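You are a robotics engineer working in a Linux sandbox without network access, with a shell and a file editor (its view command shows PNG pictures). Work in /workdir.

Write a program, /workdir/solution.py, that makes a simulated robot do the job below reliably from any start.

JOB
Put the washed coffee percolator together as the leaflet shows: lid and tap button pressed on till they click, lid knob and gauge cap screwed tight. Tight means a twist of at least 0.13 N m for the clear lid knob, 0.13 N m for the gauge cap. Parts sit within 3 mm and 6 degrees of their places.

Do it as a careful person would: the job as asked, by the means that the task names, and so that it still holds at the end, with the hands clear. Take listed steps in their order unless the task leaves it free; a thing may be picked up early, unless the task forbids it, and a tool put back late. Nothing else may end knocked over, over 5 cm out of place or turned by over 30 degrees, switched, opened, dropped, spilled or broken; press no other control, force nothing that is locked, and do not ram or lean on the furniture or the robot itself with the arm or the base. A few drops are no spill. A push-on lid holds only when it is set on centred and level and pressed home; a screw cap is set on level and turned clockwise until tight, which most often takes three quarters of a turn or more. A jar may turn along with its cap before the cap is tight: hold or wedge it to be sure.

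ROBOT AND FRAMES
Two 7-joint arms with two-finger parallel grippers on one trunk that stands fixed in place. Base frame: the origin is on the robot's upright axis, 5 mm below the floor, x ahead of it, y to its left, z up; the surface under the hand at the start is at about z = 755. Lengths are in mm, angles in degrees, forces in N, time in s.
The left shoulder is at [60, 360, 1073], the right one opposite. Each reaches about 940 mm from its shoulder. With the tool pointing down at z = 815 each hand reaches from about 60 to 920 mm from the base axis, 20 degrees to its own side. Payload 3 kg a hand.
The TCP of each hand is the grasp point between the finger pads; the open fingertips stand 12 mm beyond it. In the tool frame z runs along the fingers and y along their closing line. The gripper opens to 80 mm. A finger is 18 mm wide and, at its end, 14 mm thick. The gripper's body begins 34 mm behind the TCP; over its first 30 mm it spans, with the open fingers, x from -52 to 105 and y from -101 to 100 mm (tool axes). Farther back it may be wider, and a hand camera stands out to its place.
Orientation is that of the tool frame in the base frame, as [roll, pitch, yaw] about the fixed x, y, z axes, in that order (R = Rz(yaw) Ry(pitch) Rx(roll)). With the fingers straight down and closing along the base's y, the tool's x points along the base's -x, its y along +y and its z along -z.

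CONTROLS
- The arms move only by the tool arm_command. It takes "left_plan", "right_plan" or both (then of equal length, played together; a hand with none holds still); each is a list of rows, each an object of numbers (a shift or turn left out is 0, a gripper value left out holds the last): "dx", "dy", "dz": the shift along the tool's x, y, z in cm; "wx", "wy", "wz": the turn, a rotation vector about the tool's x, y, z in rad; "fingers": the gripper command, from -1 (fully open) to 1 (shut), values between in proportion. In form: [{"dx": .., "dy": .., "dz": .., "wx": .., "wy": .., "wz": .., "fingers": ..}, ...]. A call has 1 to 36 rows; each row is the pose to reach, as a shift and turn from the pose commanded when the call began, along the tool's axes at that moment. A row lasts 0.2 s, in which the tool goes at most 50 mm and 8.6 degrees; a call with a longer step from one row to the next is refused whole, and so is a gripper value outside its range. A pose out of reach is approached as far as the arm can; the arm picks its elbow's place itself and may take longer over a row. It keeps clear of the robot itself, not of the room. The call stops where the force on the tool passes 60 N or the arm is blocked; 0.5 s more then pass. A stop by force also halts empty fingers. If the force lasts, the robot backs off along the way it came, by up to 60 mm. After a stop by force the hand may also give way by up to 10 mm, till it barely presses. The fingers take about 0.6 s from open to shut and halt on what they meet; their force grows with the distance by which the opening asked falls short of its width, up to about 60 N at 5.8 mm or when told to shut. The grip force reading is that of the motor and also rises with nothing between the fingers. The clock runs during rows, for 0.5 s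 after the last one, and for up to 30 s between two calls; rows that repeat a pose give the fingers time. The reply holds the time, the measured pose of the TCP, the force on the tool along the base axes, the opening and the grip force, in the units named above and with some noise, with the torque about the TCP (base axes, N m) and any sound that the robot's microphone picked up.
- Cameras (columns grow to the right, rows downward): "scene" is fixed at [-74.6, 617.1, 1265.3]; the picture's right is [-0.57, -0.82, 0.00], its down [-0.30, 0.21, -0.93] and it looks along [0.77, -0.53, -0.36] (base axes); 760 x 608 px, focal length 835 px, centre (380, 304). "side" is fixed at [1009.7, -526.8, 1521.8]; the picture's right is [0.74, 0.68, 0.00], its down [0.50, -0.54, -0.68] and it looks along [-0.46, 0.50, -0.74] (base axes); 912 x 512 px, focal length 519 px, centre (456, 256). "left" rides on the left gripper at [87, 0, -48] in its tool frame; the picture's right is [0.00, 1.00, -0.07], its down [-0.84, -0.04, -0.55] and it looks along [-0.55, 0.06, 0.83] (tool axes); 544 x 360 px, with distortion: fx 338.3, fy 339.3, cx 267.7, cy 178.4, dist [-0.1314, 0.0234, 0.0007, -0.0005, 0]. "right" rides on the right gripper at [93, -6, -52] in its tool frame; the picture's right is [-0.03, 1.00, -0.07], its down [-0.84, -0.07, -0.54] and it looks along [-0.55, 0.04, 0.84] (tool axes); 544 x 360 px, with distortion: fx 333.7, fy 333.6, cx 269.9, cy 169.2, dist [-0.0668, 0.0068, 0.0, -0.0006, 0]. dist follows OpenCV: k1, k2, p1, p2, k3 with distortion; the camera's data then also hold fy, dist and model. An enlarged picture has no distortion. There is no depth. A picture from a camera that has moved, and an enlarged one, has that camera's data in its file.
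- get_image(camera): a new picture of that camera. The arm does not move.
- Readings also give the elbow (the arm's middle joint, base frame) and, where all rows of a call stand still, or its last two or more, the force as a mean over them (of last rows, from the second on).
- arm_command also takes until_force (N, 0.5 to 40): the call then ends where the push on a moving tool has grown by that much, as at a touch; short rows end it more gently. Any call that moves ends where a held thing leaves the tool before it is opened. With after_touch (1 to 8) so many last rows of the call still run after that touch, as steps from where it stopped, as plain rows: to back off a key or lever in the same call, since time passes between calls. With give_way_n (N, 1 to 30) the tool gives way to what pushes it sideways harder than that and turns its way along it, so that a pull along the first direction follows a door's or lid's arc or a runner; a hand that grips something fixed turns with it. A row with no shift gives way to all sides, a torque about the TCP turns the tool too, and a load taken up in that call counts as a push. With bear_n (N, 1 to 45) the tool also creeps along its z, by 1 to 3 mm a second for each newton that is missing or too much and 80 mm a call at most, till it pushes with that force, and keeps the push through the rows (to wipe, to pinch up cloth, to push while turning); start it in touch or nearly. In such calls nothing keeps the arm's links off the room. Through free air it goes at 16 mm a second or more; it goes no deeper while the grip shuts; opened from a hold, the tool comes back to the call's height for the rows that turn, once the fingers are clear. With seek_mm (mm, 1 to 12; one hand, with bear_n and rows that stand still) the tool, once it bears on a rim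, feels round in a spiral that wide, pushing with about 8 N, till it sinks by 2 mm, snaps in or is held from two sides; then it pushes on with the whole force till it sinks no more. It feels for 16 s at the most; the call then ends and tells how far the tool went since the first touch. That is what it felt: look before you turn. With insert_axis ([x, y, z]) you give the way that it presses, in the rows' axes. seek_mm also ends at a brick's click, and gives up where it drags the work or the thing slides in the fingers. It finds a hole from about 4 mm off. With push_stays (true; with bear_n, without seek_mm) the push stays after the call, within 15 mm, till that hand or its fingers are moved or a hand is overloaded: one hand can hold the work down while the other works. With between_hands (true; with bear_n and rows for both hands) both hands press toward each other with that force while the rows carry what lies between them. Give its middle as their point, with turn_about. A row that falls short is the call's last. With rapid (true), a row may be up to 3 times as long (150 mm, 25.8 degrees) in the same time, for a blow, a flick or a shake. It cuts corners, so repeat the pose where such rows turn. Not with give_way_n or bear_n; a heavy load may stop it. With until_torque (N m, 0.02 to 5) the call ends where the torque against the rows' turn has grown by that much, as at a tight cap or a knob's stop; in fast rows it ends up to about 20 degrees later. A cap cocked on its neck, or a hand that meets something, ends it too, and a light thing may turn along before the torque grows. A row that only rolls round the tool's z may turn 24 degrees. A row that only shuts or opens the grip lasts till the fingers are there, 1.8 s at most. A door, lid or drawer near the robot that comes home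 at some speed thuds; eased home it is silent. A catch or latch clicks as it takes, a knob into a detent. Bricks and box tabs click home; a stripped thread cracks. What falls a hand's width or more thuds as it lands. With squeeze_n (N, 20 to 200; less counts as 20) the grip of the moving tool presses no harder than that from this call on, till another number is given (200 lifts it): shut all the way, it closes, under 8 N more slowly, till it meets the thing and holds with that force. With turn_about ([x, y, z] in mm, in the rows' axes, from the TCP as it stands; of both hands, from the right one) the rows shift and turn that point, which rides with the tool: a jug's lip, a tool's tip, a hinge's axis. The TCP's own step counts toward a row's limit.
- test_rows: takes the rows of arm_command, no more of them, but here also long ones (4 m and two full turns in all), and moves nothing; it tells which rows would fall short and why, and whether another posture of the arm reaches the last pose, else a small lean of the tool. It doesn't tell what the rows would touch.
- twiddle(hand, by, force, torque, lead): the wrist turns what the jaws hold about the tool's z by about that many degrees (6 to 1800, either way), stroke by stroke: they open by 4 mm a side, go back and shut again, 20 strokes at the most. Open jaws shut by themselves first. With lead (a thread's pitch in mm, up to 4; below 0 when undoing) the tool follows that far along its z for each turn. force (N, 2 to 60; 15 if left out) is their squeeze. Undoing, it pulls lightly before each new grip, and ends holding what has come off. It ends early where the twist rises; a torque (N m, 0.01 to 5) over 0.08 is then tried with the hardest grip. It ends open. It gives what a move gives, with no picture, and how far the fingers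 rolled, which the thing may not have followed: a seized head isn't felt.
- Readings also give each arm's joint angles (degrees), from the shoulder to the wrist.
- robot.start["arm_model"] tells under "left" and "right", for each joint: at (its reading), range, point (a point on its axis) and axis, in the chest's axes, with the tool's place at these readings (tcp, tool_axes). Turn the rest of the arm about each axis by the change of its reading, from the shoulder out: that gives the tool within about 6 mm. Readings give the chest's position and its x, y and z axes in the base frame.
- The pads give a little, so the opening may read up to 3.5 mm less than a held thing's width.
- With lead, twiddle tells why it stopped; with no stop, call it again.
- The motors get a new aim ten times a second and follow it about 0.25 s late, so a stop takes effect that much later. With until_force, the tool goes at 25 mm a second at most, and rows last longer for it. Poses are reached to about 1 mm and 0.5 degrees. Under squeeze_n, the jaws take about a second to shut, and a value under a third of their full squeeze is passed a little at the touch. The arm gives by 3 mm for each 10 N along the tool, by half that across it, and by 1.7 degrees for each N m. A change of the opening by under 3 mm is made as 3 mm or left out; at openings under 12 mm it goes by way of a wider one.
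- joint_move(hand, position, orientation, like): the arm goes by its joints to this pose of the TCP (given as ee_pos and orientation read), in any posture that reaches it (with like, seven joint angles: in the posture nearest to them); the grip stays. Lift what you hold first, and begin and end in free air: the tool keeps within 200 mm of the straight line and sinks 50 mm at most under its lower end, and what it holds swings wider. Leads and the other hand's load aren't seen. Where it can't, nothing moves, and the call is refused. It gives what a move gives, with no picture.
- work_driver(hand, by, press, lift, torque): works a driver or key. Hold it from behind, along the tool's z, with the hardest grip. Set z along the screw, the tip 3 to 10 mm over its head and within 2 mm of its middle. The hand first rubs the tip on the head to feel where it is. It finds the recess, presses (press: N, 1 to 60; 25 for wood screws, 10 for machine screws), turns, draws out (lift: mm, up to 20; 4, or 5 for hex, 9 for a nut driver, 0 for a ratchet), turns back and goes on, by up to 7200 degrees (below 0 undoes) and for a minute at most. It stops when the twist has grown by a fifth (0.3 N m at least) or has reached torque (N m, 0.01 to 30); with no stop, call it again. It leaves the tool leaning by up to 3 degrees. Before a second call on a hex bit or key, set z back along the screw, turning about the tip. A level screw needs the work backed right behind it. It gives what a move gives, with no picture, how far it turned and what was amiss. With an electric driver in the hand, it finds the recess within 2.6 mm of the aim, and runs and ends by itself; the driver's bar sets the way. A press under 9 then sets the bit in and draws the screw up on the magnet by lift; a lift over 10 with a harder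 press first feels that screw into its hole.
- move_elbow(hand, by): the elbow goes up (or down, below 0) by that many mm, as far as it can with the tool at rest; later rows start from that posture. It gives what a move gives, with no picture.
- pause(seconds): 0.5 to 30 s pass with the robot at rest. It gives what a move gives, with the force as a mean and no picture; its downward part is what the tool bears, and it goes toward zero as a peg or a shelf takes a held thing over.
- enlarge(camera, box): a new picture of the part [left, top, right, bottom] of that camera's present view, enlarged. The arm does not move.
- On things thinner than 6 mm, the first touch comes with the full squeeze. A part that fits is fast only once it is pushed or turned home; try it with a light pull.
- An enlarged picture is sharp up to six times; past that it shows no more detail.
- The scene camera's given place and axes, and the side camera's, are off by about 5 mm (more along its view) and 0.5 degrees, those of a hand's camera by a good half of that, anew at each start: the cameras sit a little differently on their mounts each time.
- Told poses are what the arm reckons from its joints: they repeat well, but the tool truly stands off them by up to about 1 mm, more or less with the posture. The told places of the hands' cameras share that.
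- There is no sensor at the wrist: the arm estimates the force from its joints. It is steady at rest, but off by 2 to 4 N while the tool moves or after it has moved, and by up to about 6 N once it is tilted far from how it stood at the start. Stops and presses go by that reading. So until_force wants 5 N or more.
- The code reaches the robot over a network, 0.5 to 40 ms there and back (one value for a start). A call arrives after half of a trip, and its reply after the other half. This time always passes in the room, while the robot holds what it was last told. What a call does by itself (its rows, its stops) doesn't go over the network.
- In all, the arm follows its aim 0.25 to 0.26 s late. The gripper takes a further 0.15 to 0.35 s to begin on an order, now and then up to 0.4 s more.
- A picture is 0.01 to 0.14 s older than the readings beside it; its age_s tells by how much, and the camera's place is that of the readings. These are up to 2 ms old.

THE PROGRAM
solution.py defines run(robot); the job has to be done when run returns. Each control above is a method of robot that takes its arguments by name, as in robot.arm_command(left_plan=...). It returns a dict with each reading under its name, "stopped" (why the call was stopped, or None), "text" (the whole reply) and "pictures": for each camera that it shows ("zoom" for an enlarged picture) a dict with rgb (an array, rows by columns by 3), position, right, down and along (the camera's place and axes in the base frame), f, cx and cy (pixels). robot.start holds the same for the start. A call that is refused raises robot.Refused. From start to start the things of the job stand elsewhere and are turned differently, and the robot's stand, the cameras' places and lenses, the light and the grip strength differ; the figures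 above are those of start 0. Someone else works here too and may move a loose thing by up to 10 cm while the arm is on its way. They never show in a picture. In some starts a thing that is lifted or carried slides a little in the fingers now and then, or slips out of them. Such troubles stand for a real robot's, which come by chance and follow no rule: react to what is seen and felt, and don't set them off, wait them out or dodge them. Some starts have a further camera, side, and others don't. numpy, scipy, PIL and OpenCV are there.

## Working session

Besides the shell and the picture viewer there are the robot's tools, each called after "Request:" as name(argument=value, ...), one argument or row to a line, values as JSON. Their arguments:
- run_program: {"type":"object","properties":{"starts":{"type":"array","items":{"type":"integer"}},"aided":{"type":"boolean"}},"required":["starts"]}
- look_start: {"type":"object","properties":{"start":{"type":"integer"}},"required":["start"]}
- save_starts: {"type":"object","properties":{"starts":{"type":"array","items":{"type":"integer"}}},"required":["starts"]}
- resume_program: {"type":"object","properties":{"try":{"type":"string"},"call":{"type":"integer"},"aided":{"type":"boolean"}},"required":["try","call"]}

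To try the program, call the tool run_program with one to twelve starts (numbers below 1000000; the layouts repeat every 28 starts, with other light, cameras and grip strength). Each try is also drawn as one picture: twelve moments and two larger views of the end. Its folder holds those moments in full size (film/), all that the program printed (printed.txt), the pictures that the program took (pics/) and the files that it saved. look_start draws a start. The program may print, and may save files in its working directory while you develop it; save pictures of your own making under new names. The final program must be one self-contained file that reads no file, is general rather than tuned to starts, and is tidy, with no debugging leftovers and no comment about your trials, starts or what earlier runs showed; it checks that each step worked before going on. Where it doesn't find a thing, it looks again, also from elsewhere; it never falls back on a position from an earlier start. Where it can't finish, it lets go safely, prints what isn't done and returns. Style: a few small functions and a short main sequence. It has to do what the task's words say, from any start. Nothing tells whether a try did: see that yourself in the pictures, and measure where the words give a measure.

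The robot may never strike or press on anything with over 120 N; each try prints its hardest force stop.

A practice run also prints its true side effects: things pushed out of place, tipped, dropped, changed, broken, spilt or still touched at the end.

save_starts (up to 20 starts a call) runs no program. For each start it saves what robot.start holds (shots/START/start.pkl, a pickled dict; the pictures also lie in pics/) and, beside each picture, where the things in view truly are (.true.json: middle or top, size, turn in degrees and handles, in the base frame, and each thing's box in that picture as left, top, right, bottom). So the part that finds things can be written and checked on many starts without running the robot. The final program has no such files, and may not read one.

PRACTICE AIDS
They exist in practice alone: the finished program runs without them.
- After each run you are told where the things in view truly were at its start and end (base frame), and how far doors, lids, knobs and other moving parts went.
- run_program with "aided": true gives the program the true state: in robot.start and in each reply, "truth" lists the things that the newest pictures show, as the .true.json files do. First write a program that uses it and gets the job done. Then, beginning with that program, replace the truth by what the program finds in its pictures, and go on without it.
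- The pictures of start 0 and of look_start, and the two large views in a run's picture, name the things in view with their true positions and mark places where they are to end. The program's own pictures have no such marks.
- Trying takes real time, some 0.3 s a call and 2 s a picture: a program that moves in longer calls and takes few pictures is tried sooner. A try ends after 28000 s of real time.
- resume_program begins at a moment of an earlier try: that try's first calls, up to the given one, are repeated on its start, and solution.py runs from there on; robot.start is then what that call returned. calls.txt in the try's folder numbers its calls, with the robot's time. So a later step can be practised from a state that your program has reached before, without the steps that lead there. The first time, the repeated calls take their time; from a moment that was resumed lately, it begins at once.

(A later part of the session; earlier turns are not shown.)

```bash
cd /workdir && cat src/a_geo.py src/b_shapes.py src/c_vis.py
```

```text
"""Put a coffee percolator together.

Every part is a solid of revolution, so it is found by laying its outline on the edges in the
hand cameras' pictures. Lengths are in mm, for a percolator of nominal size; angles in degrees.
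"""
import re
from collections import namedtuple
from contextlib import suppress
from copy import copy
from functools import cached_property, lru_cache, partial
from itertools import product
from operator import itemgetter

import cv2
import numpy as np
from scipy.spatial import Delaunay, KDTree
from scipy.spatial.distance import cdist
from scipy.spatial.transform import Rotation

X, Y, UP = np.eye(3)
FINGERS_DOWN = np.diag([-1., 1, -1])
norm = np.linalg.norm
inv = np.linalg.inv
first = itemgetter(0)


class Trouble(Exception):
    """A step did not work."""


class Stuck(Trouble):
    """A step cannot be done without force."""


def need(condition, otherwise):
    if not condition:
        raise Trouble(otherwise)


# ------------------------------------------------------------------ geometry

def unit(v):
    return v / (norm(v, axis=-1, keepdims=True) + 1e-12)


def turn(vector):
    return Rotation.from_rotvec(vector, degrees=True).as_matrix()


def heading(angle):
    return turn(angle * UP) @ X


def bearing(v):
    return np.degrees(np.arctan2(v[1], v[0]))


def wrap(angle):
    return (angle + 180) % 360 - 180


def frame(at=(0, 0, 0), axes=np.eye(3)):
    pose = np.eye(4)
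    pose[:3, :3], pose[:3, 3] = axes, at
    return pose


def apply(pose, points):
    return points @ pose[:3, :3].T + pose[:3, 3]


def shifted(pose, by):
    return frame(by) @ pose


def grid(*axes):
    return np.stack(np.meshgrid(*axes, indexing="ij"), -1).reshape(-1, len(axes)).astype(float)


def block(*spans):
    """Points that fill a box."""
    return grid(*[np.linspace(low, high, int(high - low) // 6 + 2) for low, high in spans])


def widened(corners, by):
    return corners + by * unit(corners - corners.mean(0))


def within(corners, spots):
    """Which spots lie inside the corners, seen from above."""
    return Delaunay(corners[:, :2]).find_simplex(spots[..., :2]) >= 0


def depth(corners, spot):
    """How far a spot lies inside the corners, seen from above."""
    return cv2.pointPolygonTest(cv2.convexHull(np.float32(corners[:, :2])), spot[:2].tolist(), True)


def between(a, b):
    """The least turn that brings direction a to direction b."""
    return turn(unit(np.cross(a, b)) * np.degrees(np.arccos(np.clip(unit(a) @ unit(b), -1, 1))))


def tilt(pose):
    return np.degrees(np.arccos(np.clip(unit(pose[:3, 2])[2], -1, 1)))


def flipped(shape, pose):
    """The pose turned end over end."""
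    return pose @ frame(2 * shape.middle, turn(180 * X))


def attitude(yaw, lean=0, roll=0):
    """Tool axes: fingers down, swung by lean away from the camera's side, then turned by yaw."""
    return Rotation.from_euler("ZYX", [yaw, -lean, roll], degrees=True).as_matrix() @ FINGERS_DOWN


class Shape:
    """A solid of revolution: its (radius, height) profile, and the corners that show as rings.

    lit marks rings whose inside is brighter (1) or darker (-1) than their outside.
    Above the height clear, the solid hides nothing.
    """

    def __init__(self, profile, rings, lit=None, clear=np.inf):
        self.profile, self.rings, self.lit = np.array(profile, float), rings, lit or {}
        self.radius, self.height = self.profile.max(0)
        self.low = self.profile[:, 1].min()
        self.middle = UP * (self.low + self.height) / 2
        self.solid = np.zeros((int(8 * (self.height - self.low)) + 34, int(8 * self.radius) + 18), np.uint8)
        cv2.fillPoly(self.solid, [np.int32(8 * (self.profile.clip(0, [np.inf, clear]) - [0, self.low - 2]) + .5)], 1)
        self.solid = cv2.erode(self.solid, np.ones((3, 3)))
        skin = np.vstack([np.linspace(a, b, int(norm(b - a) / 8) + 1, endpoint=False)
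                          for a, b in zip(self.profile, self.profile[1:])])
        self.cloud = np.array([(r * np.cos(a), r * np.sin(a), z) for r, z in skin
                               for a in np.linspace(0, 2 * np.pi, int(r) + 8)])

    def inside(self, points):
        row = np.clip(8 * (points[..., 2] - self.low + 2) + .5, 0, self.solid.shape[0] - 1)
        col = np.clip(8 * np.hypot(points[..., 0], points[..., 1]) + .5, 0, self.solid.shape[1] - 1)
        return self.solid[row.astype(int), col.astype(int)] > 0

    def outline(self, eye, step):
        """The edges seen from eye, about step radians apart, as rows of point, tangent and lit."""
        sight = eye - self.middle
        rows = self.edges(round(np.arcsin(unit(sight)[2]) * 30) / 30, 1.1 ** round(np.log(norm(sight)) / np.log(1.1)),
                          step)
        spin = turn(bearing(sight) * UP).T
        return np.hstack([rows[:, :3] @ spin, rows[:, 3:6] @ spin, rows[:, 6:]])

    @lru_cache(5000)
    def edges(self, elevation, distance, step):
        eye, rows = self.middle + distance * (np.cos(elevation) * X + np.sin(elevation) * UP), []

        def add(r, z, a, tangent, lit=0):
            rows.append(np.column_stack(np.broadcast_arrays(r * np.cos(a), r * np.sin(a), z, *tangent, lit)))

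        for i in self.rings:
            r, z = self.profile[i]
            a = np.linspace(0, 2 * np.pi, int(np.clip(6.3 * r / step / distance, 8, 90)), endpoint=False)
            add(r, z, a, (-np.sin(a), np.cos(a), 0), self.lit.get(i, 0))
        for (r0, z0), (r1, z1) in zip(self.profile, self.profile[1:]):
            slope = (r1 - r0) / max(z1 - z0, 1e-6)
            cosine = (r0 + slope * (eye[2] - z0)) / eye[0]
            if z1 > z0 and np.hypot(r1 - r0, z1 - z0) > 2.5 and abs(cosine) < 1:
                n = int(np.clip((z1 - z0) * np.cos(elevation) / step / distance, 1, 40))
                z = z0 + (z1 - z0) * (np.arange(n) + .5) / n
                for a in np.arccos(cosine) * np.array([-1, 1]):
                    add(r0 + slope * (z - z0), z, a, (slope * np.cos(a), slope * np.sin(a), 1))
        rows = np.vstack(rows)
        steps = np.arange(.7, 3 * self.radius, .8)[:, None]
        return rows[~self.inside(rows[:, None, :3] + unit(eye - rows[:, None, :3]) * steps).any(1)]


# ------------------------------------------------------------------ the percolator

RIM = Shape([(67.9, 208.6), (65.3, 208.6)], [0, 1], {0: 1, 1: -1})
BODY = Shape([(0, 45), (67.9, 45), (67.9, 208.6), (65.3, 208.6), (65.3, 50), (0, 50)], [2])
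SOCKET = Shape([(0, 0), (10, 0), (10, 19), (6.3, 19), (6.3, 1), (0, 1)], [1, 2, 3])
GAUGE = Shape([(0, 153.7), (12.5, 153.7), (12.5, 171.3), (9.6, 171.3), (9.6, 178.1), (8.8, 179), (6.5, 177.6),
               (6.5, 155), (0, 155)], [1, 2, 3, 4, 6])
TAP = Shape([(0, 28), (5.5, 28), (11.6, 44), (11.6, 73.7), (6.8, 73.7), (6.8, 82), (5.4, 83.5), (0, 83.5)],
            [1, 3, 4, 5, 6])
STEM = Shape([(0, 0), (17.5, 0), (19.4, 1.4), (19.4, 7.3), (4.9, 15.1), (4.9, 63.7), (9.7, 67.5), (9.7, 69.5),
              (4.9, 69.5), (4.9, 158.8), (2.8, 160.9), (0, 160.9)], [2, 7, 10])
SPRING = Shape([(0, 0), (8.5, 0), (8.5, 18.6), (0, 18.6)], [1, 2])
COLLAR = Shape([(0, 0), (13.5, 0), (13.4, 9.6), (6.5, 9.6), (5.6, 8.6), (5.6, .5), (0, .5)], [1, 2, 3, 4])
BASKET = Shape([(0, 0), (50.5, .5), (50.5, 41.6), (48, 41.6), (48, 2.8), (8.6, 2.8), (8.6, 42), (5.7, 42),
                (5.7, 3), (0, 3)], [1, 2, 3, 5, 6, 7])
SPREADER = Shape([(0, 0), (52.3, 0), (52.3, 2.8), (10.5, 2.8), (10.5, 17.4), (5.7, 17.4), (5.7, 1), (0, 1)],
                 [1, 2, 3, 4, 5])
LID = Shape([(0, 0), (64.8, 0), (64.8, 7.4), (70.8, 7.4), (70.8, 10.2), (20.1, 11.6), (20.1, 25.3), (14.4, 25.3),
             (14.4, 32.5), (11.6, 33.4), (11.6, 20), (0, 20)], [3, 4, 5, 6, 7, 8, 9])
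KNOB = Shape([(0, 0), (17.8, 0), (18.2, 9.3), (15, 9.3), (18.3, 9.3), (18.5, 17.9), (17.6, 21), (15.9, 23.8),
              (12.8, 26.4), (9, 28.2), (0, 29.3)], [1, 2, 3], clear=9.3)
TUBE = Shape([(0, 0), (5.8, 0), (5.8, 131), (4.8, 132), (0, 132)], [1, 2, 3])
CAP = Shape([(0, 0), (13.4, 0), (13.4, 23.3), (13.1, 25.6), (11.7, 27.1), (0, 27.1)], [1, 3, 4])
BUTTON = Shape([(0, 0), (12.6, 0), (12.6, 19.4), (0, 22.3)], [1, 2])
COVER = Shape(LID.profile + [0, 201.4], LID.rings)
FOOT = Shape([*STEM.profile[:5], (0, 15.1)], [2, 3])
GREEN, TINTS = (-.5, 1, -.5), {BUTTON: (5, -5, 0), COLLAR: (5, 0, -5)}

# The pot's frame has its origin on the table and its x axis toward the tap.
CENTRE, AT_GAUGE, AT_TAP, HANDLE = np.zeros(3), 97.4 * heading(42.8), 112.3 * X, 97.3
POT = [Shape([(76, 0), (76, 50), (68, 50), (68, 208.6), (65, 208.6)], []).cloud,
       *[block((68, 100), (-28, 28), (171, 182)) @ turn(side * UP) for side in (-HANDLE, HANDLE)],
       np.vstack([TAP.cloud + AT_TAP, block((76, 105), (-9, 9), (45, 65))]),
       np.vstack([GAUGE.cloud + AT_GAUGE, SPRING.cloud + .8 * AT_GAUGE + 152 * UP]),
       np.vstack([BUTTON.cloud + share * AT_GAUGE + 51 * UP for share in (.8, 1)])]
LEAFLET = grid([0], range(-230, 231, 10), range(-16, 330, 8))
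LEAFLET[:, 0] = .53 * LEAFLET[:, 2].clip(0)
COUNTER = grid([95], range(-700, 701, 12), range(-30, 100, 15))

# grip: the grasp point's height over the part's base, and width: the part's width there. site and mark: where on
# the pot it goes, and what shows that place. mouth, rest and seat: the heights of its base as it meets the pot, when
# it is set on, and when it is home. fastened: whether it is pressed or screwed home. tilts: how it may lie.
Part = namedtuple("Part", "name shape grip width site mark mouth rest seat fastened tilts")
PARTS = [Part("pump stem", STEM, 151, 10, CENTRE, RIM, 209, 45, 45, False, (96, 90, 82, 73)),
         Part("basket spring", SPRING, 16, 17, CENTRE, RIM, 206, 114.5, 114.5, False, (90,)),
         Part("brass collar", COLLAR, 13, 27, CENTRE, RIM, 206, 134, 134, False, (90,)),
         Part("coffee basket", BASKET, 42, 17, CENTRE, RIM, 206, 144, 144, False, (90,)),
         Part("spreader plate", SPREADER, 17, 21, CENTRE, RIM, 206, 186, 186, False, ()),
         Part("lid", LID, 25, 41, CENTRE, RIM, 209, 202.3, 201, True, ()),
         Part("lid knob", KNOB, 15, 37, CENTRE, COVER, 234, 233.6, 226.7, True, (90, 180)),
         Part("gauge tube", TUBE, 126, 12, AT_GAUGE, GAUGE, 179, 68, 60.5, False, (90, 85)),
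         Part("gauge cap", CAP, 23, 27, AT_GAUGE, GAUGE, 193, 177.5, 171.3, True, (90, 180)),
         Part("tap button", BUTTON, 18, 25, AT_TAP, TAP, 84, 75.5, 73.7, True, (90, 180))]

# ------------------------------------------------------------------ seeing

class View:
    """A hand camera's picture with its colour gradients."""

    def __init__(self, picture, hand):
        self.rgb, self.f, self.hand = picture["rgb"], picture["f"], hand
        self.centre, self.size = np.array([picture["cx"], picture["cy"]]) - .5, np.array(self.rgb.shape[1::-1])
        self.given = camera_pose(picture)
        smooth = cv2.GaussianBlur(22 * np.sqrt(np.float32(self.rgb) + 30), (0, 0), 1)
        self.gx, self.gy = (cv2.Sobel(smooth, -1, dx, 1 - dx) / 8 for dx in (1, 0))
        self.noise = max(.25, np.percentile(np.sqrt((self.gx ** 2 + self.gy ** 2).sum(2)), 25))
        self.open = np.pad(np.ones(self.size[::-1] - 6, np.uint8), 3)

    @property
    def camera(self):
        """The transform from the base frame to the camera's."""
        return inv(shifted(self.given @ self.hand.mount, self.hand.bias))

    def pixels(self, points):
        """Where points, given in the camera's frame, show."""
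        return self.centre + self.f * points[..., :2] / np.maximum(points[..., 2:], 1)

    def index(self, pixels):
        return tuple(np.clip(pixels[..., k] + .5, 0, self.size[k] - 1).astype(int) for k in (1, 0))

    def shown(self, points):
        """The share of these points of the base frame that can be seen."""
        return self.open[self.index(self.pixels(apply(self.camera, points)))].mean()

    def cover(self, points):
        """Leave out the part of the picture that a known thing fills."""
        hull = cv2.convexHull(np.int32(self.pixels(apply(self.camera, points)).clip(-9999, 9999)))
        cv2.polylines(cv2.fillConvexPoly(self.open, hull, 0), [hull], True, 0, 7)

    def colours(self, points):
        """The shares of red, green and blue at points of the base frame; zero where they do not show."""
        index = self.index(self.pixels(apply(self.camera, points)))
        rgb = cv2.blur(self.rgb, (3, 3))[index] + 8.
        return rgb / rgb.sum(-1, keepdims=True) * self.open[index][..., None]

    def outline(self, shape, pose, spacing=5):
        """The edge rows of a shape at pose, in the camera's frame, spacing pixels apart."""
        return shape.outline(inv(pose)[:3, 3], spacing / self.f)

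    def trace(self, rows, pose):
        """Pixels and normals of edge rows."""
        pixels = self.pixels(apply(pose, rows[:, :3]))
        along = self.pixels(apply(pose, rows[:, :3] + .1 * rows[:, 3:6])) - pixels
        return pixels, unit(along)[:, ::-1] * [1, -1]

    def strength(self, across, along):
        """How surely, from 0 to 1, there is an edge with these gradients across and along it."""
        aligned = np.clip((across ** 2 - 3 * along ** 2) / (across ** 2 + along ** 2 + 1e-6), 0, 1)
        return aligned * across ** 2 / (across ** 2 + 9 * self.noise ** 2) * np.sqrt(across / (across + 4))

    def edges(self, pixels, normals, lit, reach):
        """Offsets and strengths of the edges met along each normal."""
        steps = np.arange(-reach, reach + .1, .5)
        spots = np.float32(pixels[:, None] + steps[:, None] * normals[:, None])
        gx, gy = (cv2.remap(g, spots, None, cv2.INTER_CUBIC) for g in (self.gx, self.gy))
        nx, ny = normals.T[:, :, None, None]
        slope = gx * nx + gy * ny
        across, along = norm(slope, axis=2), norm(gx * ny - gy * nx, axis=2)[:, 1:-1]
        before, here, after = across[:, :-2], across[:, 1:-1], across[:, 2:]
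        peak = (here > before) & (here >= after) & (slope.sum(2)[:, 1:-1] * lit[:, None] >= 0)
        offset = steps[1:-1] + peak * .25 * (before - after) / np.minimum(before - 2 * here + after, -1e-6)
        return offset, peak * self.strength(here, along)

    @cached_property
    def ridges(self):
        """For 12 normals, how much more each pixel is an edge than its surroundings are."""
        slopes = [norm(self.gx * nx + self.gy * ny, axis=2) for nx, ny, _ in map(heading, range(0, 180, 15))]
        maps = [self.strength(slopes[k], slopes[k - 6]) for k in range(12)]
        return np.float16([cv2.GaussianBlur(m, (0, 0), .8) - cv2.GaussianBlur(m, (0, 0), 12) for m in maps])

    def match(self, rows, pose, shifts):
        """How well edge rows lie on the picture's edges, for each shift of their pose in the base frame."""
        camera = self.camera
        normals = self.trace(rows, camera @ pose)[1]
        row, col = self.index(self.pixels(apply(camera @ pose, rows[:, :3]) + (shifts @ camera[:3, :3].T)[:, None]))
        ridges = np.float32(self.ridges[np.rint(bearing(normals.T) / 15).astype(int) % 12, row, col])
        return (ridges * self.open[row, col]).mean(1)


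def camera_pose(picture):
    return frame(picture["position"], np.column_stack([picture[k] for k in ("right", "down", "along")]))


def sweep(views, shape, pose, shifts):
    """How well a shape shows in each view, for each shift of its pose."""
    scores = np.zeros((len(views), len(shifts)))
    tiles = shifts[:, :2] // 100 @ [1000, 1]
    for tile in np.unique(tiles):
        group = shifts[tiles == tile]
        there = shifted(pose, group.mean(0))
        for view, score in zip(views, scores):
            if view.shown(group + apply(pose, shape.middle)) or view.shown(apply(there, shape.cloud[::9])):
                rows = view.outline(shape, view.camera @ there, 3)
                score[tiles == tile] = view.match(rows[::len(rows) // 90 + 1], there, group - group.mean(0))
    return scores


def peaks(scores, spots, count, apart=15):
    """The indices of the best spots that lie apart from each other."""
    scores, best = scores.copy(), []
    for _ in range(count):
        best.append(scores.argmax())
        scores[norm(spots - spots[best[-1]], axis=1) < apart] = -9
    return best


def adjust(scene, x, slack):
    """Lay outlines on the pictures' edges, starting up to about slack pixels off.

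    scene(x) lists (view, shape, pose in the camera's frame) for the unknowns x, each expected
    within about 1 of zero. Returns x and, for each entry, the share of its outline that is found.
    """
    count = len(x)
    for step, blur in enumerate(np.geomspace(slack, .7, 9)):
        entries = scene(x)
        if step % 4 == 0:
            outlines = [view.outline(shape, pose) for view, shape, pose in entries]
        nudged = [scene(x + dx) for dx in 1e-3 * np.eye(count)]
        terms = []
        for i, ((view, _, pose), rows) in enumerate(zip(entries, outlines)):
            pixels, normals = view.trace(rows, pose)
            offset, strength = view.edges(pixels, normals, rows[:, 6], round(3 * blur) + 2)
            moved = np.array([view.pixels(apply(other[i][2], rows[:, :3])) for other in nudged])
            shown = view.open[view.index(pixels)]
            terms.append((offset, strength * shown[:, None], 1e3 * ((moved - pixels) * normals).sum(2).T,
                          shown, np.full(len(rows), i)))
        offset, strength, rate, shown, entry = map(np.concatenate, zip(*terms))
        dx = np.zeros(count)
        for _ in range(6):
            pull = strength * np.exp(-.5 * ((offset - (rate @ dx)[:, None]) / blur) ** 2)
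            total = pull.sum(1)
            found = total / (total + .15)
            weighted = rate.T * found / (4 * blur ** 2)
            aim = (pull * offset).sum(1) / (total + 1e-9)
            dx = np.linalg.solve(weighted @ rate + np.eye(count), weighted @ aim - x)
        x = x + dx
    return x, np.bincount(entry, found) / np.maximum(np.bincount(entry, shown), 10)


def fit(views, shape, pose, freedom, about=None):
    """Find a shape near a pose. freedom: the likely shifts and turns, in the frame about."""
    about = frame(apply(pose, shape.middle)) if about is None else about
    basis = np.diag(np.pad(freedom, (0, 6 - len(freedom))))[np.flatnonzero(freedom)]
    cameras, local = [view.camera for view in views], inv(about) @ pose

    def placed(x):
        move = x @ basis
        return about @ frame(move[:3], turn(move[3:])) @ local

    trials = grid(*[np.linspace(-3, 3, 2 * min(int(4 * f), 12) + 1) * f * (f >= .25) for f in freedom[:3]])
    starts = trials @ np.linalg.pinv(basis)[:3]
    scores = sweep(views, shape, pose, trials @ about[:3, :3].T).mean(0) * (1 - .03 * (starts ** 2).sum(1))
    x, found = adjust(lambda x: [(v, shape, c @ placed(x)) for v, c in zip(views, cameras)], starts[scores.argmax()], 4)
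    return placed(x), found


def fit_resting(views, shape, pose, spread, ground):
    """Find a part near a pose: resting on the ground, unless it shows clearly better otherwise."""
    seen, found = fit(views, shape, pose, [spread, spread, 2.5, 4, 4, 4])
    lying = 45 < tilt(pose) < 135
    if not lying:
        pose = frame(pose[:3, 3], between(pose[:3, 2], pose[:3, 2] * UP) @ pose[:3, :3])
    pose = shifted(pose, (ground - apply(pose, shape.cloud)[:, 2].min()) * UP)
    resting, shown = fit(views, shape, pose, [spread, spread, .2 if lying else .5, lying, lying, 4 * lying])
    return (resting, shown) if shown.mean() > .82 * found.mean() else (seen, found)
```

```bash
cd /workdir && cat src/d_hand.py src/e_bench.py
```

```text
# ------------------------------------------------------------------ hands

# A part in the fingers: its pose in the tool's frame, and the pose that it was taken from.
Load = namedtuple("Load", "part held taken")


class Hand:
    """One arm with its gripper and camera."""

    def __init__(self, robot, side):
        self.robot, self.side, self.sign = robot, side, 1 if side == "left" else -1
        self.shoulder = robot.start["chest position"] + np.array(robot.start["arm_model"][side]["point"][0])
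        self.mount, self.bias, self.way, self.load = np.eye(4), np.zeros(3), [], None
        self.sounds, self.sag, self.failures = [], 0, 0
        self.note(robot.start)
        self.lens = robot.start["pictures"][side]
        self.camera = inv(self.pose) @ camera_pose(self.lens)

    def note(self, reply):
        axes = Rotation.from_euler("xyz", reply[self.side + "_orientation"], degrees=True).as_matrix()
        self.pose = frame(reply[self.side + "_ee_pos"] + self.bias, axes)
        self.at, self.yaw = self.pose[:3, 3], self.angles(self.pose)[0]
        self.width = reply[self.side + "_gripper_width"]
        self.torque = reply[self.side + "_ft_torque"][2]
        self.sounds.append(str(reply.get("heard")))
        self.reply = reply
        return reply

    def angles(self, pose):
        """Yaw, lean and roll of a tool pose, with the yaw in the range that the wrist can roll through."""
        axes, easy = pose[:3, :3] @ FINGERS_DOWN, self.easy_yaw(pose)
        lean, roll = bearing([norm(axes[2, 1:]), axes[2, 0]]), bearing(axes[2, :0:-1])
        return np.array([easy + wrap(bearing(axes[:, 0]) - easy), lean, roll])

    def easy_yaw(self, pose):
        return bearing(pose[:3, 3] - self.shoulder) - 45 * self.sign

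    def stretch(self, pose):
        """By how much a tool pose lies beyond the arm's easy reach."""
        wrist = apply(inv(pose), self.shoulder) + 207 * UP
        return np.hypot(np.hypot(*wrist[:2]) - 88, wrist[2]) - 695

    def forearm(self, pose):
        """The wrist's middle and the forearm's direction at a tool pose, with the elbow up."""
        top, fingers = apply(pose, -207 * UP), pose[:3, 2]
        span = top - self.shoulder
        along = turn((np.degrees(np.arccos(min(norm(span) / 800, 1))) + 7) * unit(np.cross(UP, span))) @ unit(span)
        return top - 88 * unit(along - fingers * (along @ fingers)), along

    def command(self, rows, **options):
        try:
            return self.note(self.robot.arm_command(**{self.side + "_plan": rows}, **options))
        except self.robot.Refused as refusal:
            raise Trouble(refusal) from refusal

    def rows(self, poses):
        moves = [inv(self.pose) @ pose for pose in poses]
        values = [[*m[:3, 3] / 10, *Rotation.from_matrix(m[:3, :3]).as_rotvec()] for m in moves]
        return [dict(zip(("dx", "dy", "dz", "wx", "wy", "wz"), row)) for row in np.round(values, 5).tolist()]

    def line(self, goals, step):
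        """Poses about step mm and a row's turn apart, in lines through the goals that bend to stay within reach."""
        stops, poses = [np.r_[pose[:3, 3], self.angles(pose)] for pose in (self.pose, *goals)], []
        for start, end in zip(stops, stops[1:]):
            length, swing = norm((end - start).reshape(2, 3), axis=1)
            count = int(max(length / step, swing / 7.5, (length + 3 * swing) / 48)) + 1
            poses += [frame(p[:3], attitude(*p[3:])) for p in np.linspace(start, end, count + 1)[1:]]
        limit = max(-10, *map(self.stretch, (self.pose, *goals)))
        return [shifted(pose, max(0, self.stretch(pose) - limit) * unit(self.shoulder - pose[:3, 3])) for pose in poses]

    def move(self, *goals, step=40):
        """Go through the goals and come to rest."""
        poses = self.line(goals, step) + [goals[-1]] * 2
        for row in range(0, len(poses), 36):
            stopped = self.command(self.rows(poses[row:row + 36]))["stopped"]
            if stopped or norm(poses[:row + 36][-1][:3, 3] - self.at) > 8:
                self.failures += 1
                raise Trouble(stopped or f"the {self.side} hand fell short")

    def unwind(self, goal):
        """Go to a goal by the joints, if the arm is caught at their limits or its shoulder has swung round."""
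        angles = Rotation.from_matrix(goal[:3, :3]).as_euler("xyz", degrees=True)
        if "out of reach" in self.reply["text"] or abs(self.reply[self.side + "_joint angles"][2]) > 60:
            with suppress(self.robot.Refused):
                self.note(self.robot.joint_move(hand=self.side, position=goal[:3, 3].tolist(), orientation=angles.tolist(),
                                                like=self.robot.start[self.side + "_joint angles"]))

    def settle(self, goal):
        for _ in range(3):
            if norm(goal[:3, 3] - self.at) > .35:
                self.move(goal, step=20)

    def feel(self, goal):
        """Go slowly to a goal; tells whether a touch ended the move."""
        rows = self.rows(self.line([goal], 3 + norm(goal[:3, 3] - self.at) / 40))
        stopped = self.command(rows, until_force=6)["stopped"]
        if "blocked" in str(stopped):
            self.failures += 1
            raise Trouble(stopped)
        return bool(stopped)

    def reach(self, goal, name, slack=4):
        """Go slowly down to a goal that should be free, or to within slack of it; a first stop may be noise."""
        touched = self.feel(goal) and (self.feel(goal) or self.at[2] > goal[2, 3] + 1)
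        need(self.at[2] < goal[2, 3] + slack, f"something is in the way of the {name}")
        self.settle(shifted(goal, touched * (self.at[2] + 1 - goal[2, 3]) * UP))

    def twist(self, by, step, sink=0, **options):
        """Roll clockwise about the fingers, sinking by so many mm; tells whether a torque ended the move."""
        shares = np.linspace(0, 1, int(abs(by) / step) + 2)[1:]
        rows = [{"wz": float(np.radians(by) * share), "dz": float(sink / 10 * share)} for share in shares]
        return "torque" in str(self.command(rows, **options)["stopped"])

    def bear(self, force, shift=CENTRE, **options):
        """Push straight down, while shifting. The arm gives as it pushes, and then aims lower than it stands."""
        self.sag = 8 + .75 * force
        rows = self.rows([shifted(self.pose, share * shift) for share in np.linspace(-.4, 1, 15).clip(0)])
        self.command(rows, bear_n=force, insert_axis=(-self.pose[2, :3]).tolist(), **options)

    def leave(self):
        """Go back up the way that the hand came down."""
        if self.sag:
            self.command(self.rows([shifted(self.pose, self.sag * UP)] * 3))
            self.sag = 0
        way, self.way = [pose for pose in self.way[1:] if pose[2, 3] > self.at[2] + 1], []
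        if way:
            self.move(shifted(self.pose, min(25, way[0][2, 3] - self.at[2]) * UP), *way, step=30)

    def open(self, width):
        self.command([{"fingers": float(np.clip(1 - width / 40, -1, 1))}] * 2)

    def shut(self, squeeze):
        self.command([{"fingers": 1}] * 2, squeeze_n=squeeze)

    def aimed(self, target, inward, lean, distance, off=(0, 0)):
        """A tool pose within reach whose camera has target at that distance, off its axis by (right, down)."""
        sight = apply(self.camera, distance * unit(np.array([*off, 1])))
        for more in range(0, 45, 3):
            axes = attitude(-self.sign * inward, lean + more / 2)
            pose = frame(target - axes @ sight + 2 * more * unit(self.shoulder - target), axes)
            if self.stretch(pose) < 0:
                break
        return pose

    def zoom(self, middle, half):
        """A picture of part of the view; its middle and half its size are shares of the whole."""
        middle = np.clip(middle, half, 1 - half)
        box = np.rint([(middle + way * half) * self.lens["rgb"].shape[1::-1] for way in (-1, 1)]).astype(int)
        return View(self.robot.enlarge(camera=self.side, box=box.ravel().tolist())["pictures"]["zoom"], self)

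    def mask_fingers(self, *views):
        finger = block((-10, 10), (0, 20), (-34, 12)) + self.width / 2 * Y
        for view, side in product(views, (-1, 1)):
            view.cover(apply(self.pose, finger * [1, side, 1]))

    def look(self, target=None, radius=0):
        """A picture of everything in view, or of the ball round target."""
        if target is None:
            return self.zoom([.5, .5], .5)
        lens, spot = self.lens, apply(inv(self.pose @ self.camera @ self.mount), target)
        size, distance = lens["rgb"].shape[1::-1], max(spot[2], 1)
        ray = np.clip(spot[:2] / distance, -1, 1)
        pixel = [lens["cx"], lens["cy"]] + lens["f"] * ray * (1 + lens.get("dist", [0])[0] * ray @ ray)
        return self.zoom(pixel / size, np.clip(lens["f"] * radius / distance / size[1], 1 / 12, .5))


# ------------------------------------------------------------------ the work place

class Bench:
    """The hands, and what is known of the pot, the loose parts and what stands round them."""

    def __init__(self, robot):
        self.hands = [Hand(robot, side) for side in ("left", "right")]
        self.pot, self.top, self.middle, self.backdrop, self.trays = frame([650, 0, 755]), RIM, None, [], []
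        self.fitted, self.brought, self.loose, self.snags, self.misses, self.surveys = [], None, {}, [], [], 0

    @property
    def scale(self):
        return norm(self.pot[:3, 0])

    def place(self, part, height):
        return self.pot @ frame(part.site + height * UP, turn(bearing(part.site) * UP))

    def percolator(self):
        """Clouds of points on the outside of the percolator, as far as it is built."""
        return ([apply(self.pot, cloud) for cloud in POT]
                + [apply(self.place(part, part.seat), part.shape.cloud) for part in self.fitted[5:]])

    def surroundings(self, but=None):
        """Points on the backdrop, the trays' rims, the loose parts and whatever the fingers have run into."""
        edges = [widened(corners, by) for corners in self.trays for by in (0, -9)]
        rims = [np.linspace(a, b, 60) for corners in edges for a, b in zip(corners, np.roll(corners, 1, 0))]
        loose = [apply(pose, shape.cloud) for shape, pose in self.loose.items() if shape is not but]
        return np.vstack([*self.backdrop, *rims, *loose, *self.snags])

    def obstacles(self, but=None):
        return np.vstack([*self.percolator(), self.surroundings(but)])

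    def ground(self, spots):
        """The height of the table or the tray under each spot."""
        return self.pot[2, 3] + 4.7 * np.any([within(widened(corners, 9), spots) for corners in self.trays], 0)

    def likely(self, spots):
        """How likely a part is at each spot: less so away from the trays."""
        near = [within(np.vstack([widened(corners, by) for corners in self.trays]), spots) for by in (25, 70)]
        return .4 + .3 * sum(near)

    def confirm(self, found, spot, trouble):
        """Go on if a part was found at a spot; else note that it was sought there in vain."""
        if not found:
            self.misses.append(spot)
            raise Trouble(trouble)

    def inset(self, spot):
        """How far a spot lies inside the part of the table that the trays span."""
        return depth(np.vstack(self.trays), spot)

    def parked(self, hand):
        return hand.aimed(apply(self.pot, 170 * UP), 55, 15, 480)

    def in_turn(self):
        """The hands in the order in which they can leave: those at work from the top down, else the inner one first."""
        return sorted(self.hands, key=lambda hand: -hand.at[2] if hand.way else
                      (hand.at[1] - self.parked(hand)[1, 3]) * hand.sign)

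    def park(self, but=None):
        """Take the hands out of the way, with their cameras on the pot."""
        for hand in self.in_turn():
            if hand is not but and norm(self.parked(hand)[:3, 3] - hand.at) > 10:
                hand.move(self.parked(hand))
                hand.unwind(self.parked(hand))

    def other(self, hand):
        return self.hands[hand is self.hands[0]]

    def enter(self, hand, way):
        """Bring a hand to the upper end of a way down, with the other hand making room if it is idle."""
        other = self.other(hand)
        lack = 350 - min((other.at[1] - pose[1, 3]) * other.sign for pose in way)
        if lack > 60 and not other.way:
            other.move(shifted(other.pose, lack * other.sign * Y))
        hand.move(shifted(hand.pose, max(0, way[-1][2, 3] - hand.at[2]) * UP), way[-1])
        hand.way = way


def find_pot(bench):
    """Find the pot from afar, and the first time also the table's height."""
    heights, unsure = (range(720, 785, 6), 6) if bench.middle is None else (bench.middle[2:], 0)
    for x, y in (380, 230), (470, 280), (320, 280):
        for hand in bench.hands:
            hand.move(frame([x, y * hand.sign, 1250], attitude(-28 * hand.sign, 7)))
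        views = [hand.look() for hand in bench.hands]
        pot, spots = frame(axes=bench.pot[:3, :3]), grid(range(350, 900, 5), range(-280, 281, 5), heights)
        scores = sweep(views, BODY if bench.top is RIM else COVER, pot, spots).mean(0)
        bench.pot, found = fit(views, bench.top, shifted(pot, spots[scores.argmax()]), [6, 6, unsure])
        if found.mean() > .3:
            return views
    raise Trouble("the pot is not to be seen")


def calibrate(bench):
    """Learn from the pot's rim how the cameras sit on the hands, and the pot's exact place and size."""
    rim, pots, views = apply(bench.pot, RIM.middle), [], []

    def unknowns(x):
        pot = frame(rim + 10 * x[:3], np.eye(3) * (1 + .03 * x[3])) @ frame(-RIM.middle)
        return pot, frame(3 * x[4:7], turn(.4 * x[7:]))

    def scene(x):
        pot, mount = unknowns(x)
        return [(view, RIM, inv(view.given @ mount) @ pot) for view in views if view.hand is hand]

    bench.park()
    for hand in bench.hands:
        for aim in ((-20, 0, 230), (20, 30, 220), (30, 0, 300, (.3 * hand.sign, -.2)), (30, -12, 180),
                    (90, 0, 230, (-.25 * hand.sign, 0))):
            hand.move(hand.aimed(rim, *aim))
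            views.append(hand.look(rim, 115))
        bench.park()
        views.append(hand.look(rim - 40 * UP, 150))
        x, found = adjust(scene, np.zeros(10), 10)
        need(found.mean() > .45, "the pot's rim does not show well")
        pot, hand.mount = unknowns(x)
        pots.append(pot)
    bench.pot = np.mean(pots, 0)
    for hand, pot in zip(bench.hands, pots):
        hand.bias = apply(bench.pot, RIM.middle) - apply(pot, RIM.middle)
        hand.note(hand.reply)
    return views


def find_front(bench, views):
    """Turn the pot's frame so that the tap and the gauge lie where the views show them."""
    turns = np.array([turn(angle * UP) for angle in np.arange(0, 360, .5)])
    scores = sum(sweep(views, shape, bench.pot, turns @ bench.pot[:3, :3] @ site).mean(0)
                 for shape, site in ((GAUGE, AT_GAUGE), (TAP, AT_TAP)))
    bench.pot = bench.pot @ frame(axes=turns[scores.argmax()])


def check_pot(bench):
    """Park the hands and see where the pot stands now."""
    for _ in range(2):
        bench.park()
        views = [hand.look(apply(bench.pot, 150 * UP), 150) for hand in bench.hands]
        fits = {top: fit(views, top, bench.pot, [4, 4, 0]) for top in (RIM, COVER)}
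        top = max(fits, key=lambda top: fits[top][1].mean())
        if fits[top][1].mean() > .3:
            bench.pot, bench.top = fits[top][0], top
            return find_front(bench, views)
        find_pot(bench)
    raise Trouble("the pot does not show well")


def find_leaflet(bench, views):
    """Find the leaflet's stand, which overhangs the table in front of a counter, by its front edge."""
    edge, spots = grid([0], range(-170, 171, 10), [0], [0], [1], [0], [0]), grid(range(70, 330), [0], [151])
    poses = [frame(bench.pot[:3, 3], turn(angle * UP)) for angle in np.arange(-14, 14, .5)]
    scores = np.array([np.mean([view.match(edge, pose, spots) for view in views], 0) for pose in poses])
    pose, spot = np.unravel_index(scores.argmax(), scores.shape)
    bench.backdrop = [apply(shifted(poses[pose], spots[spot]), cloud) for cloud in (LEAFLET, COUNTER)]


def find_trays(bench, views):
    """Find the corners of the green trays' rims."""
    corner = bench.middle + [-360, -560, 14]
    spots = corner + 2 * grid(range(380), range(560), [0])
    green = np.sort([view.colours(spots) @ GREEN for view in views], 0)[-2].reshape(380, -1)
    mask = cv2.morphologyEx(np.uint8(green > .6 * np.percentile(green, 90)), cv2.MORPH_OPEN, np.ones((5, 5)))
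    mask = cv2.morphologyEx(mask, cv2.MORPH_CLOSE, np.ones((45, 1)), borderValue=0)
    patches = cv2.findContours(mask, cv2.RETR_EXTERNAL, cv2.CHAIN_APPROX_SIMPLE)[0]
    bench.trays = [corner + cv2.boxPoints(cv2.minAreaRect(patch)) @ [2 * Y, 2 * X]
                   for patch in patches if cv2.contourArea(patch) > 9000]


def rate(stations, shape, pose, shifts):
    """How well a shape shows from the two stations that see it best, for each shift of its pose."""
    scores = np.sort([sweep(views, shape, pose, shifts).max(0) for views in stations], 0)[-2:].mean(0)
    if shape in TINTS:
        spots = shifts[:, None] + apply(pose, shape.middle + 9 * np.array([X, Y, -X, -Y]))
        tint = np.max([view.colours(spots).mean(1) @ TINTS[shape] for views in stations for view in views], 0)
        scores *= tint.clip(.3, 1)
    return scores


def rate_alone(stations, shape, pose, shifts):
    """The same, less what also shows beyond the shape's ends, as the long edges of trays and tables do."""
    beyond = min(shape.height + 12, 145) * pose[:3, 2]
    scores = rate(stations, shape, pose, np.vstack([shifts, shifts + beyond, shifts - beyond])).reshape(3, -1)
    return scores[0] - scores[1:].max(0).clip(0) * (tilt(pose) > 45)


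def vet(bench, stations, shape, pose):
    """Fit a shape to the enlarged views of a place and score it: lower where it was sought in vain, 0 if too faint.

    The stem must show in all of the views, foot and all.
    """
    shares = {view: view.shown(apply(pose, shape.cloud)) for views in stations for view in views[1:]}
    shares = {view: share for view, share in shares.items() if share > .2}
    if not shares:
        return 0, pose
    pose, found = fit_resting([*shares], shape, pose, 1.5, bench.ground(pose[:3, 3]))
    if shape is STEM:
        score = (11 * rate_alone(stations, STEM, pose, CENTRE[None]) * np.average(found, 0, [*shares.values()]) ** 3
                 * np.sqrt(rate(stations, FOOT, pose, CENTRE[None]).clip(.03)))
    else:
        score = rate_alone([views[1:] for views in stations], shape, pose, CENTRE[None]) * found.max()
    spot = apply(pose, shape.middle)
    score, missed = score[0] * bench.likely(spot), sum(norm((spot - miss)[:2]) < 15 for miss in bench.misses)
    return (score > .045) * score * .6 ** missed, pose


def search(bench, stations, shape, tilts):
    """The best place for a shape that rests at one of these tilts, with its score."""
    long, candidates, corners = shape.height > 100, [], np.vstack(bench.trays)[:, :2]
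    low, high = corners.min(0) - [60, 110], corners.max(0) + [70, 110]
    if shape is SOCKET and TUBE in bench.loose:
        low, high = apply(bench.loose[TUBE], TUBE.middle)[:2] + [[-120], [120]]
    for slant in tilts:
        lying = slant % 180 > 0
        coarse = [views[:1] if lying and long else views[1:] for views in stations]
        pitch = 4 if lying and long else 2
        spots = grid(*map(np.arange, low, high, [pitch] * 2), [0])
        spots[:, 2] = bench.ground(spots)
        for swing in range(0, 360, 5 if long else 24) if lying else [0]:
            axes = bench.scale * turn(swing * UP) @ turn(slant * Y)
            pose = frame(-axes @ shape.middle * [1, 1, 0] - (shape.cloud @ axes[2]).min() * UP, axes)
            if lying and not swing:
                middles = spots + apply(pose, shape.middle)
                spots = spots[np.max([views[0].colours(middles) @ GREEN for views in stations], 0) < .07]
            near = spots[np.argsort(rate(coarse, shape, pose, spots) * bench.likely(spots))[-100:]]
            scores = rate_alone(coarse, shape, pose, near) * bench.likely(near)
            candidates += [(scores[i], shifted(pose, near[i])) for i in peaks(scores, near, 2 if lying else 5)]
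    return max((vet(bench, stations, shape, pose) for _, pose in sorted(candidates, key=first)[-40:]), key=first)


def survey(bench, wanted):
    """Look over both sides of the table, from new places each time, and find the loose things."""
    stations = []
    ahead, aside, inward = [(0, 235, 10), (-50, 250, 35), (40, 130, -10), (20, 320, 20)][bench.surveys % 4]
    bench.surveys += 1
    bench.park()
    for hand in bench.hands:
        for aim in (inward, -10, 520), (inward + 70, -8, 450):
            hand.move(hand.aimed(bench.middle + [ahead, aside * hand.sign, 0], *aim))
            stations.append([hand.look(), *map(hand.zoom, grid([.275, .725], [.275, .725]), [.275] * 4)])
            hand.mask_fingers(*stations[-1])
        bench.park()
    views = sum(stations, [])
    for view, cloud in product(views, bench.percolator() + bench.backdrop):
        view.cover(cloud)
    if len(bench.trays) < 2:
        find_trays(bench, [station[0] for station in stations])
        need(len(bench.trays) > 1, "the trays are not to be seen")
    socket, bench.loose = bench.loose.get(SOCKET), {}
    for shape in LID, STEM, BASKET, SPREADER, TUBE, BUTTON, KNOB, COLLAR, CAP, SOCKET, SPRING:
        if any(part.shape is shape for part in bench.fitted):
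            continue
        score, pose = (1, socket) if shape is SOCKET and socket is not None else search(bench, stations, shape, [0])
        if shape is wanted.shape and score < .2:
            score, pose = max((score, pose), search(bench, stations, shape, wanted.tilts), key=first)
        if score > 0:
            bench.loose[shape] = pose
            for view in views:
                view.cover(apply(pose, shape.cloud))
```

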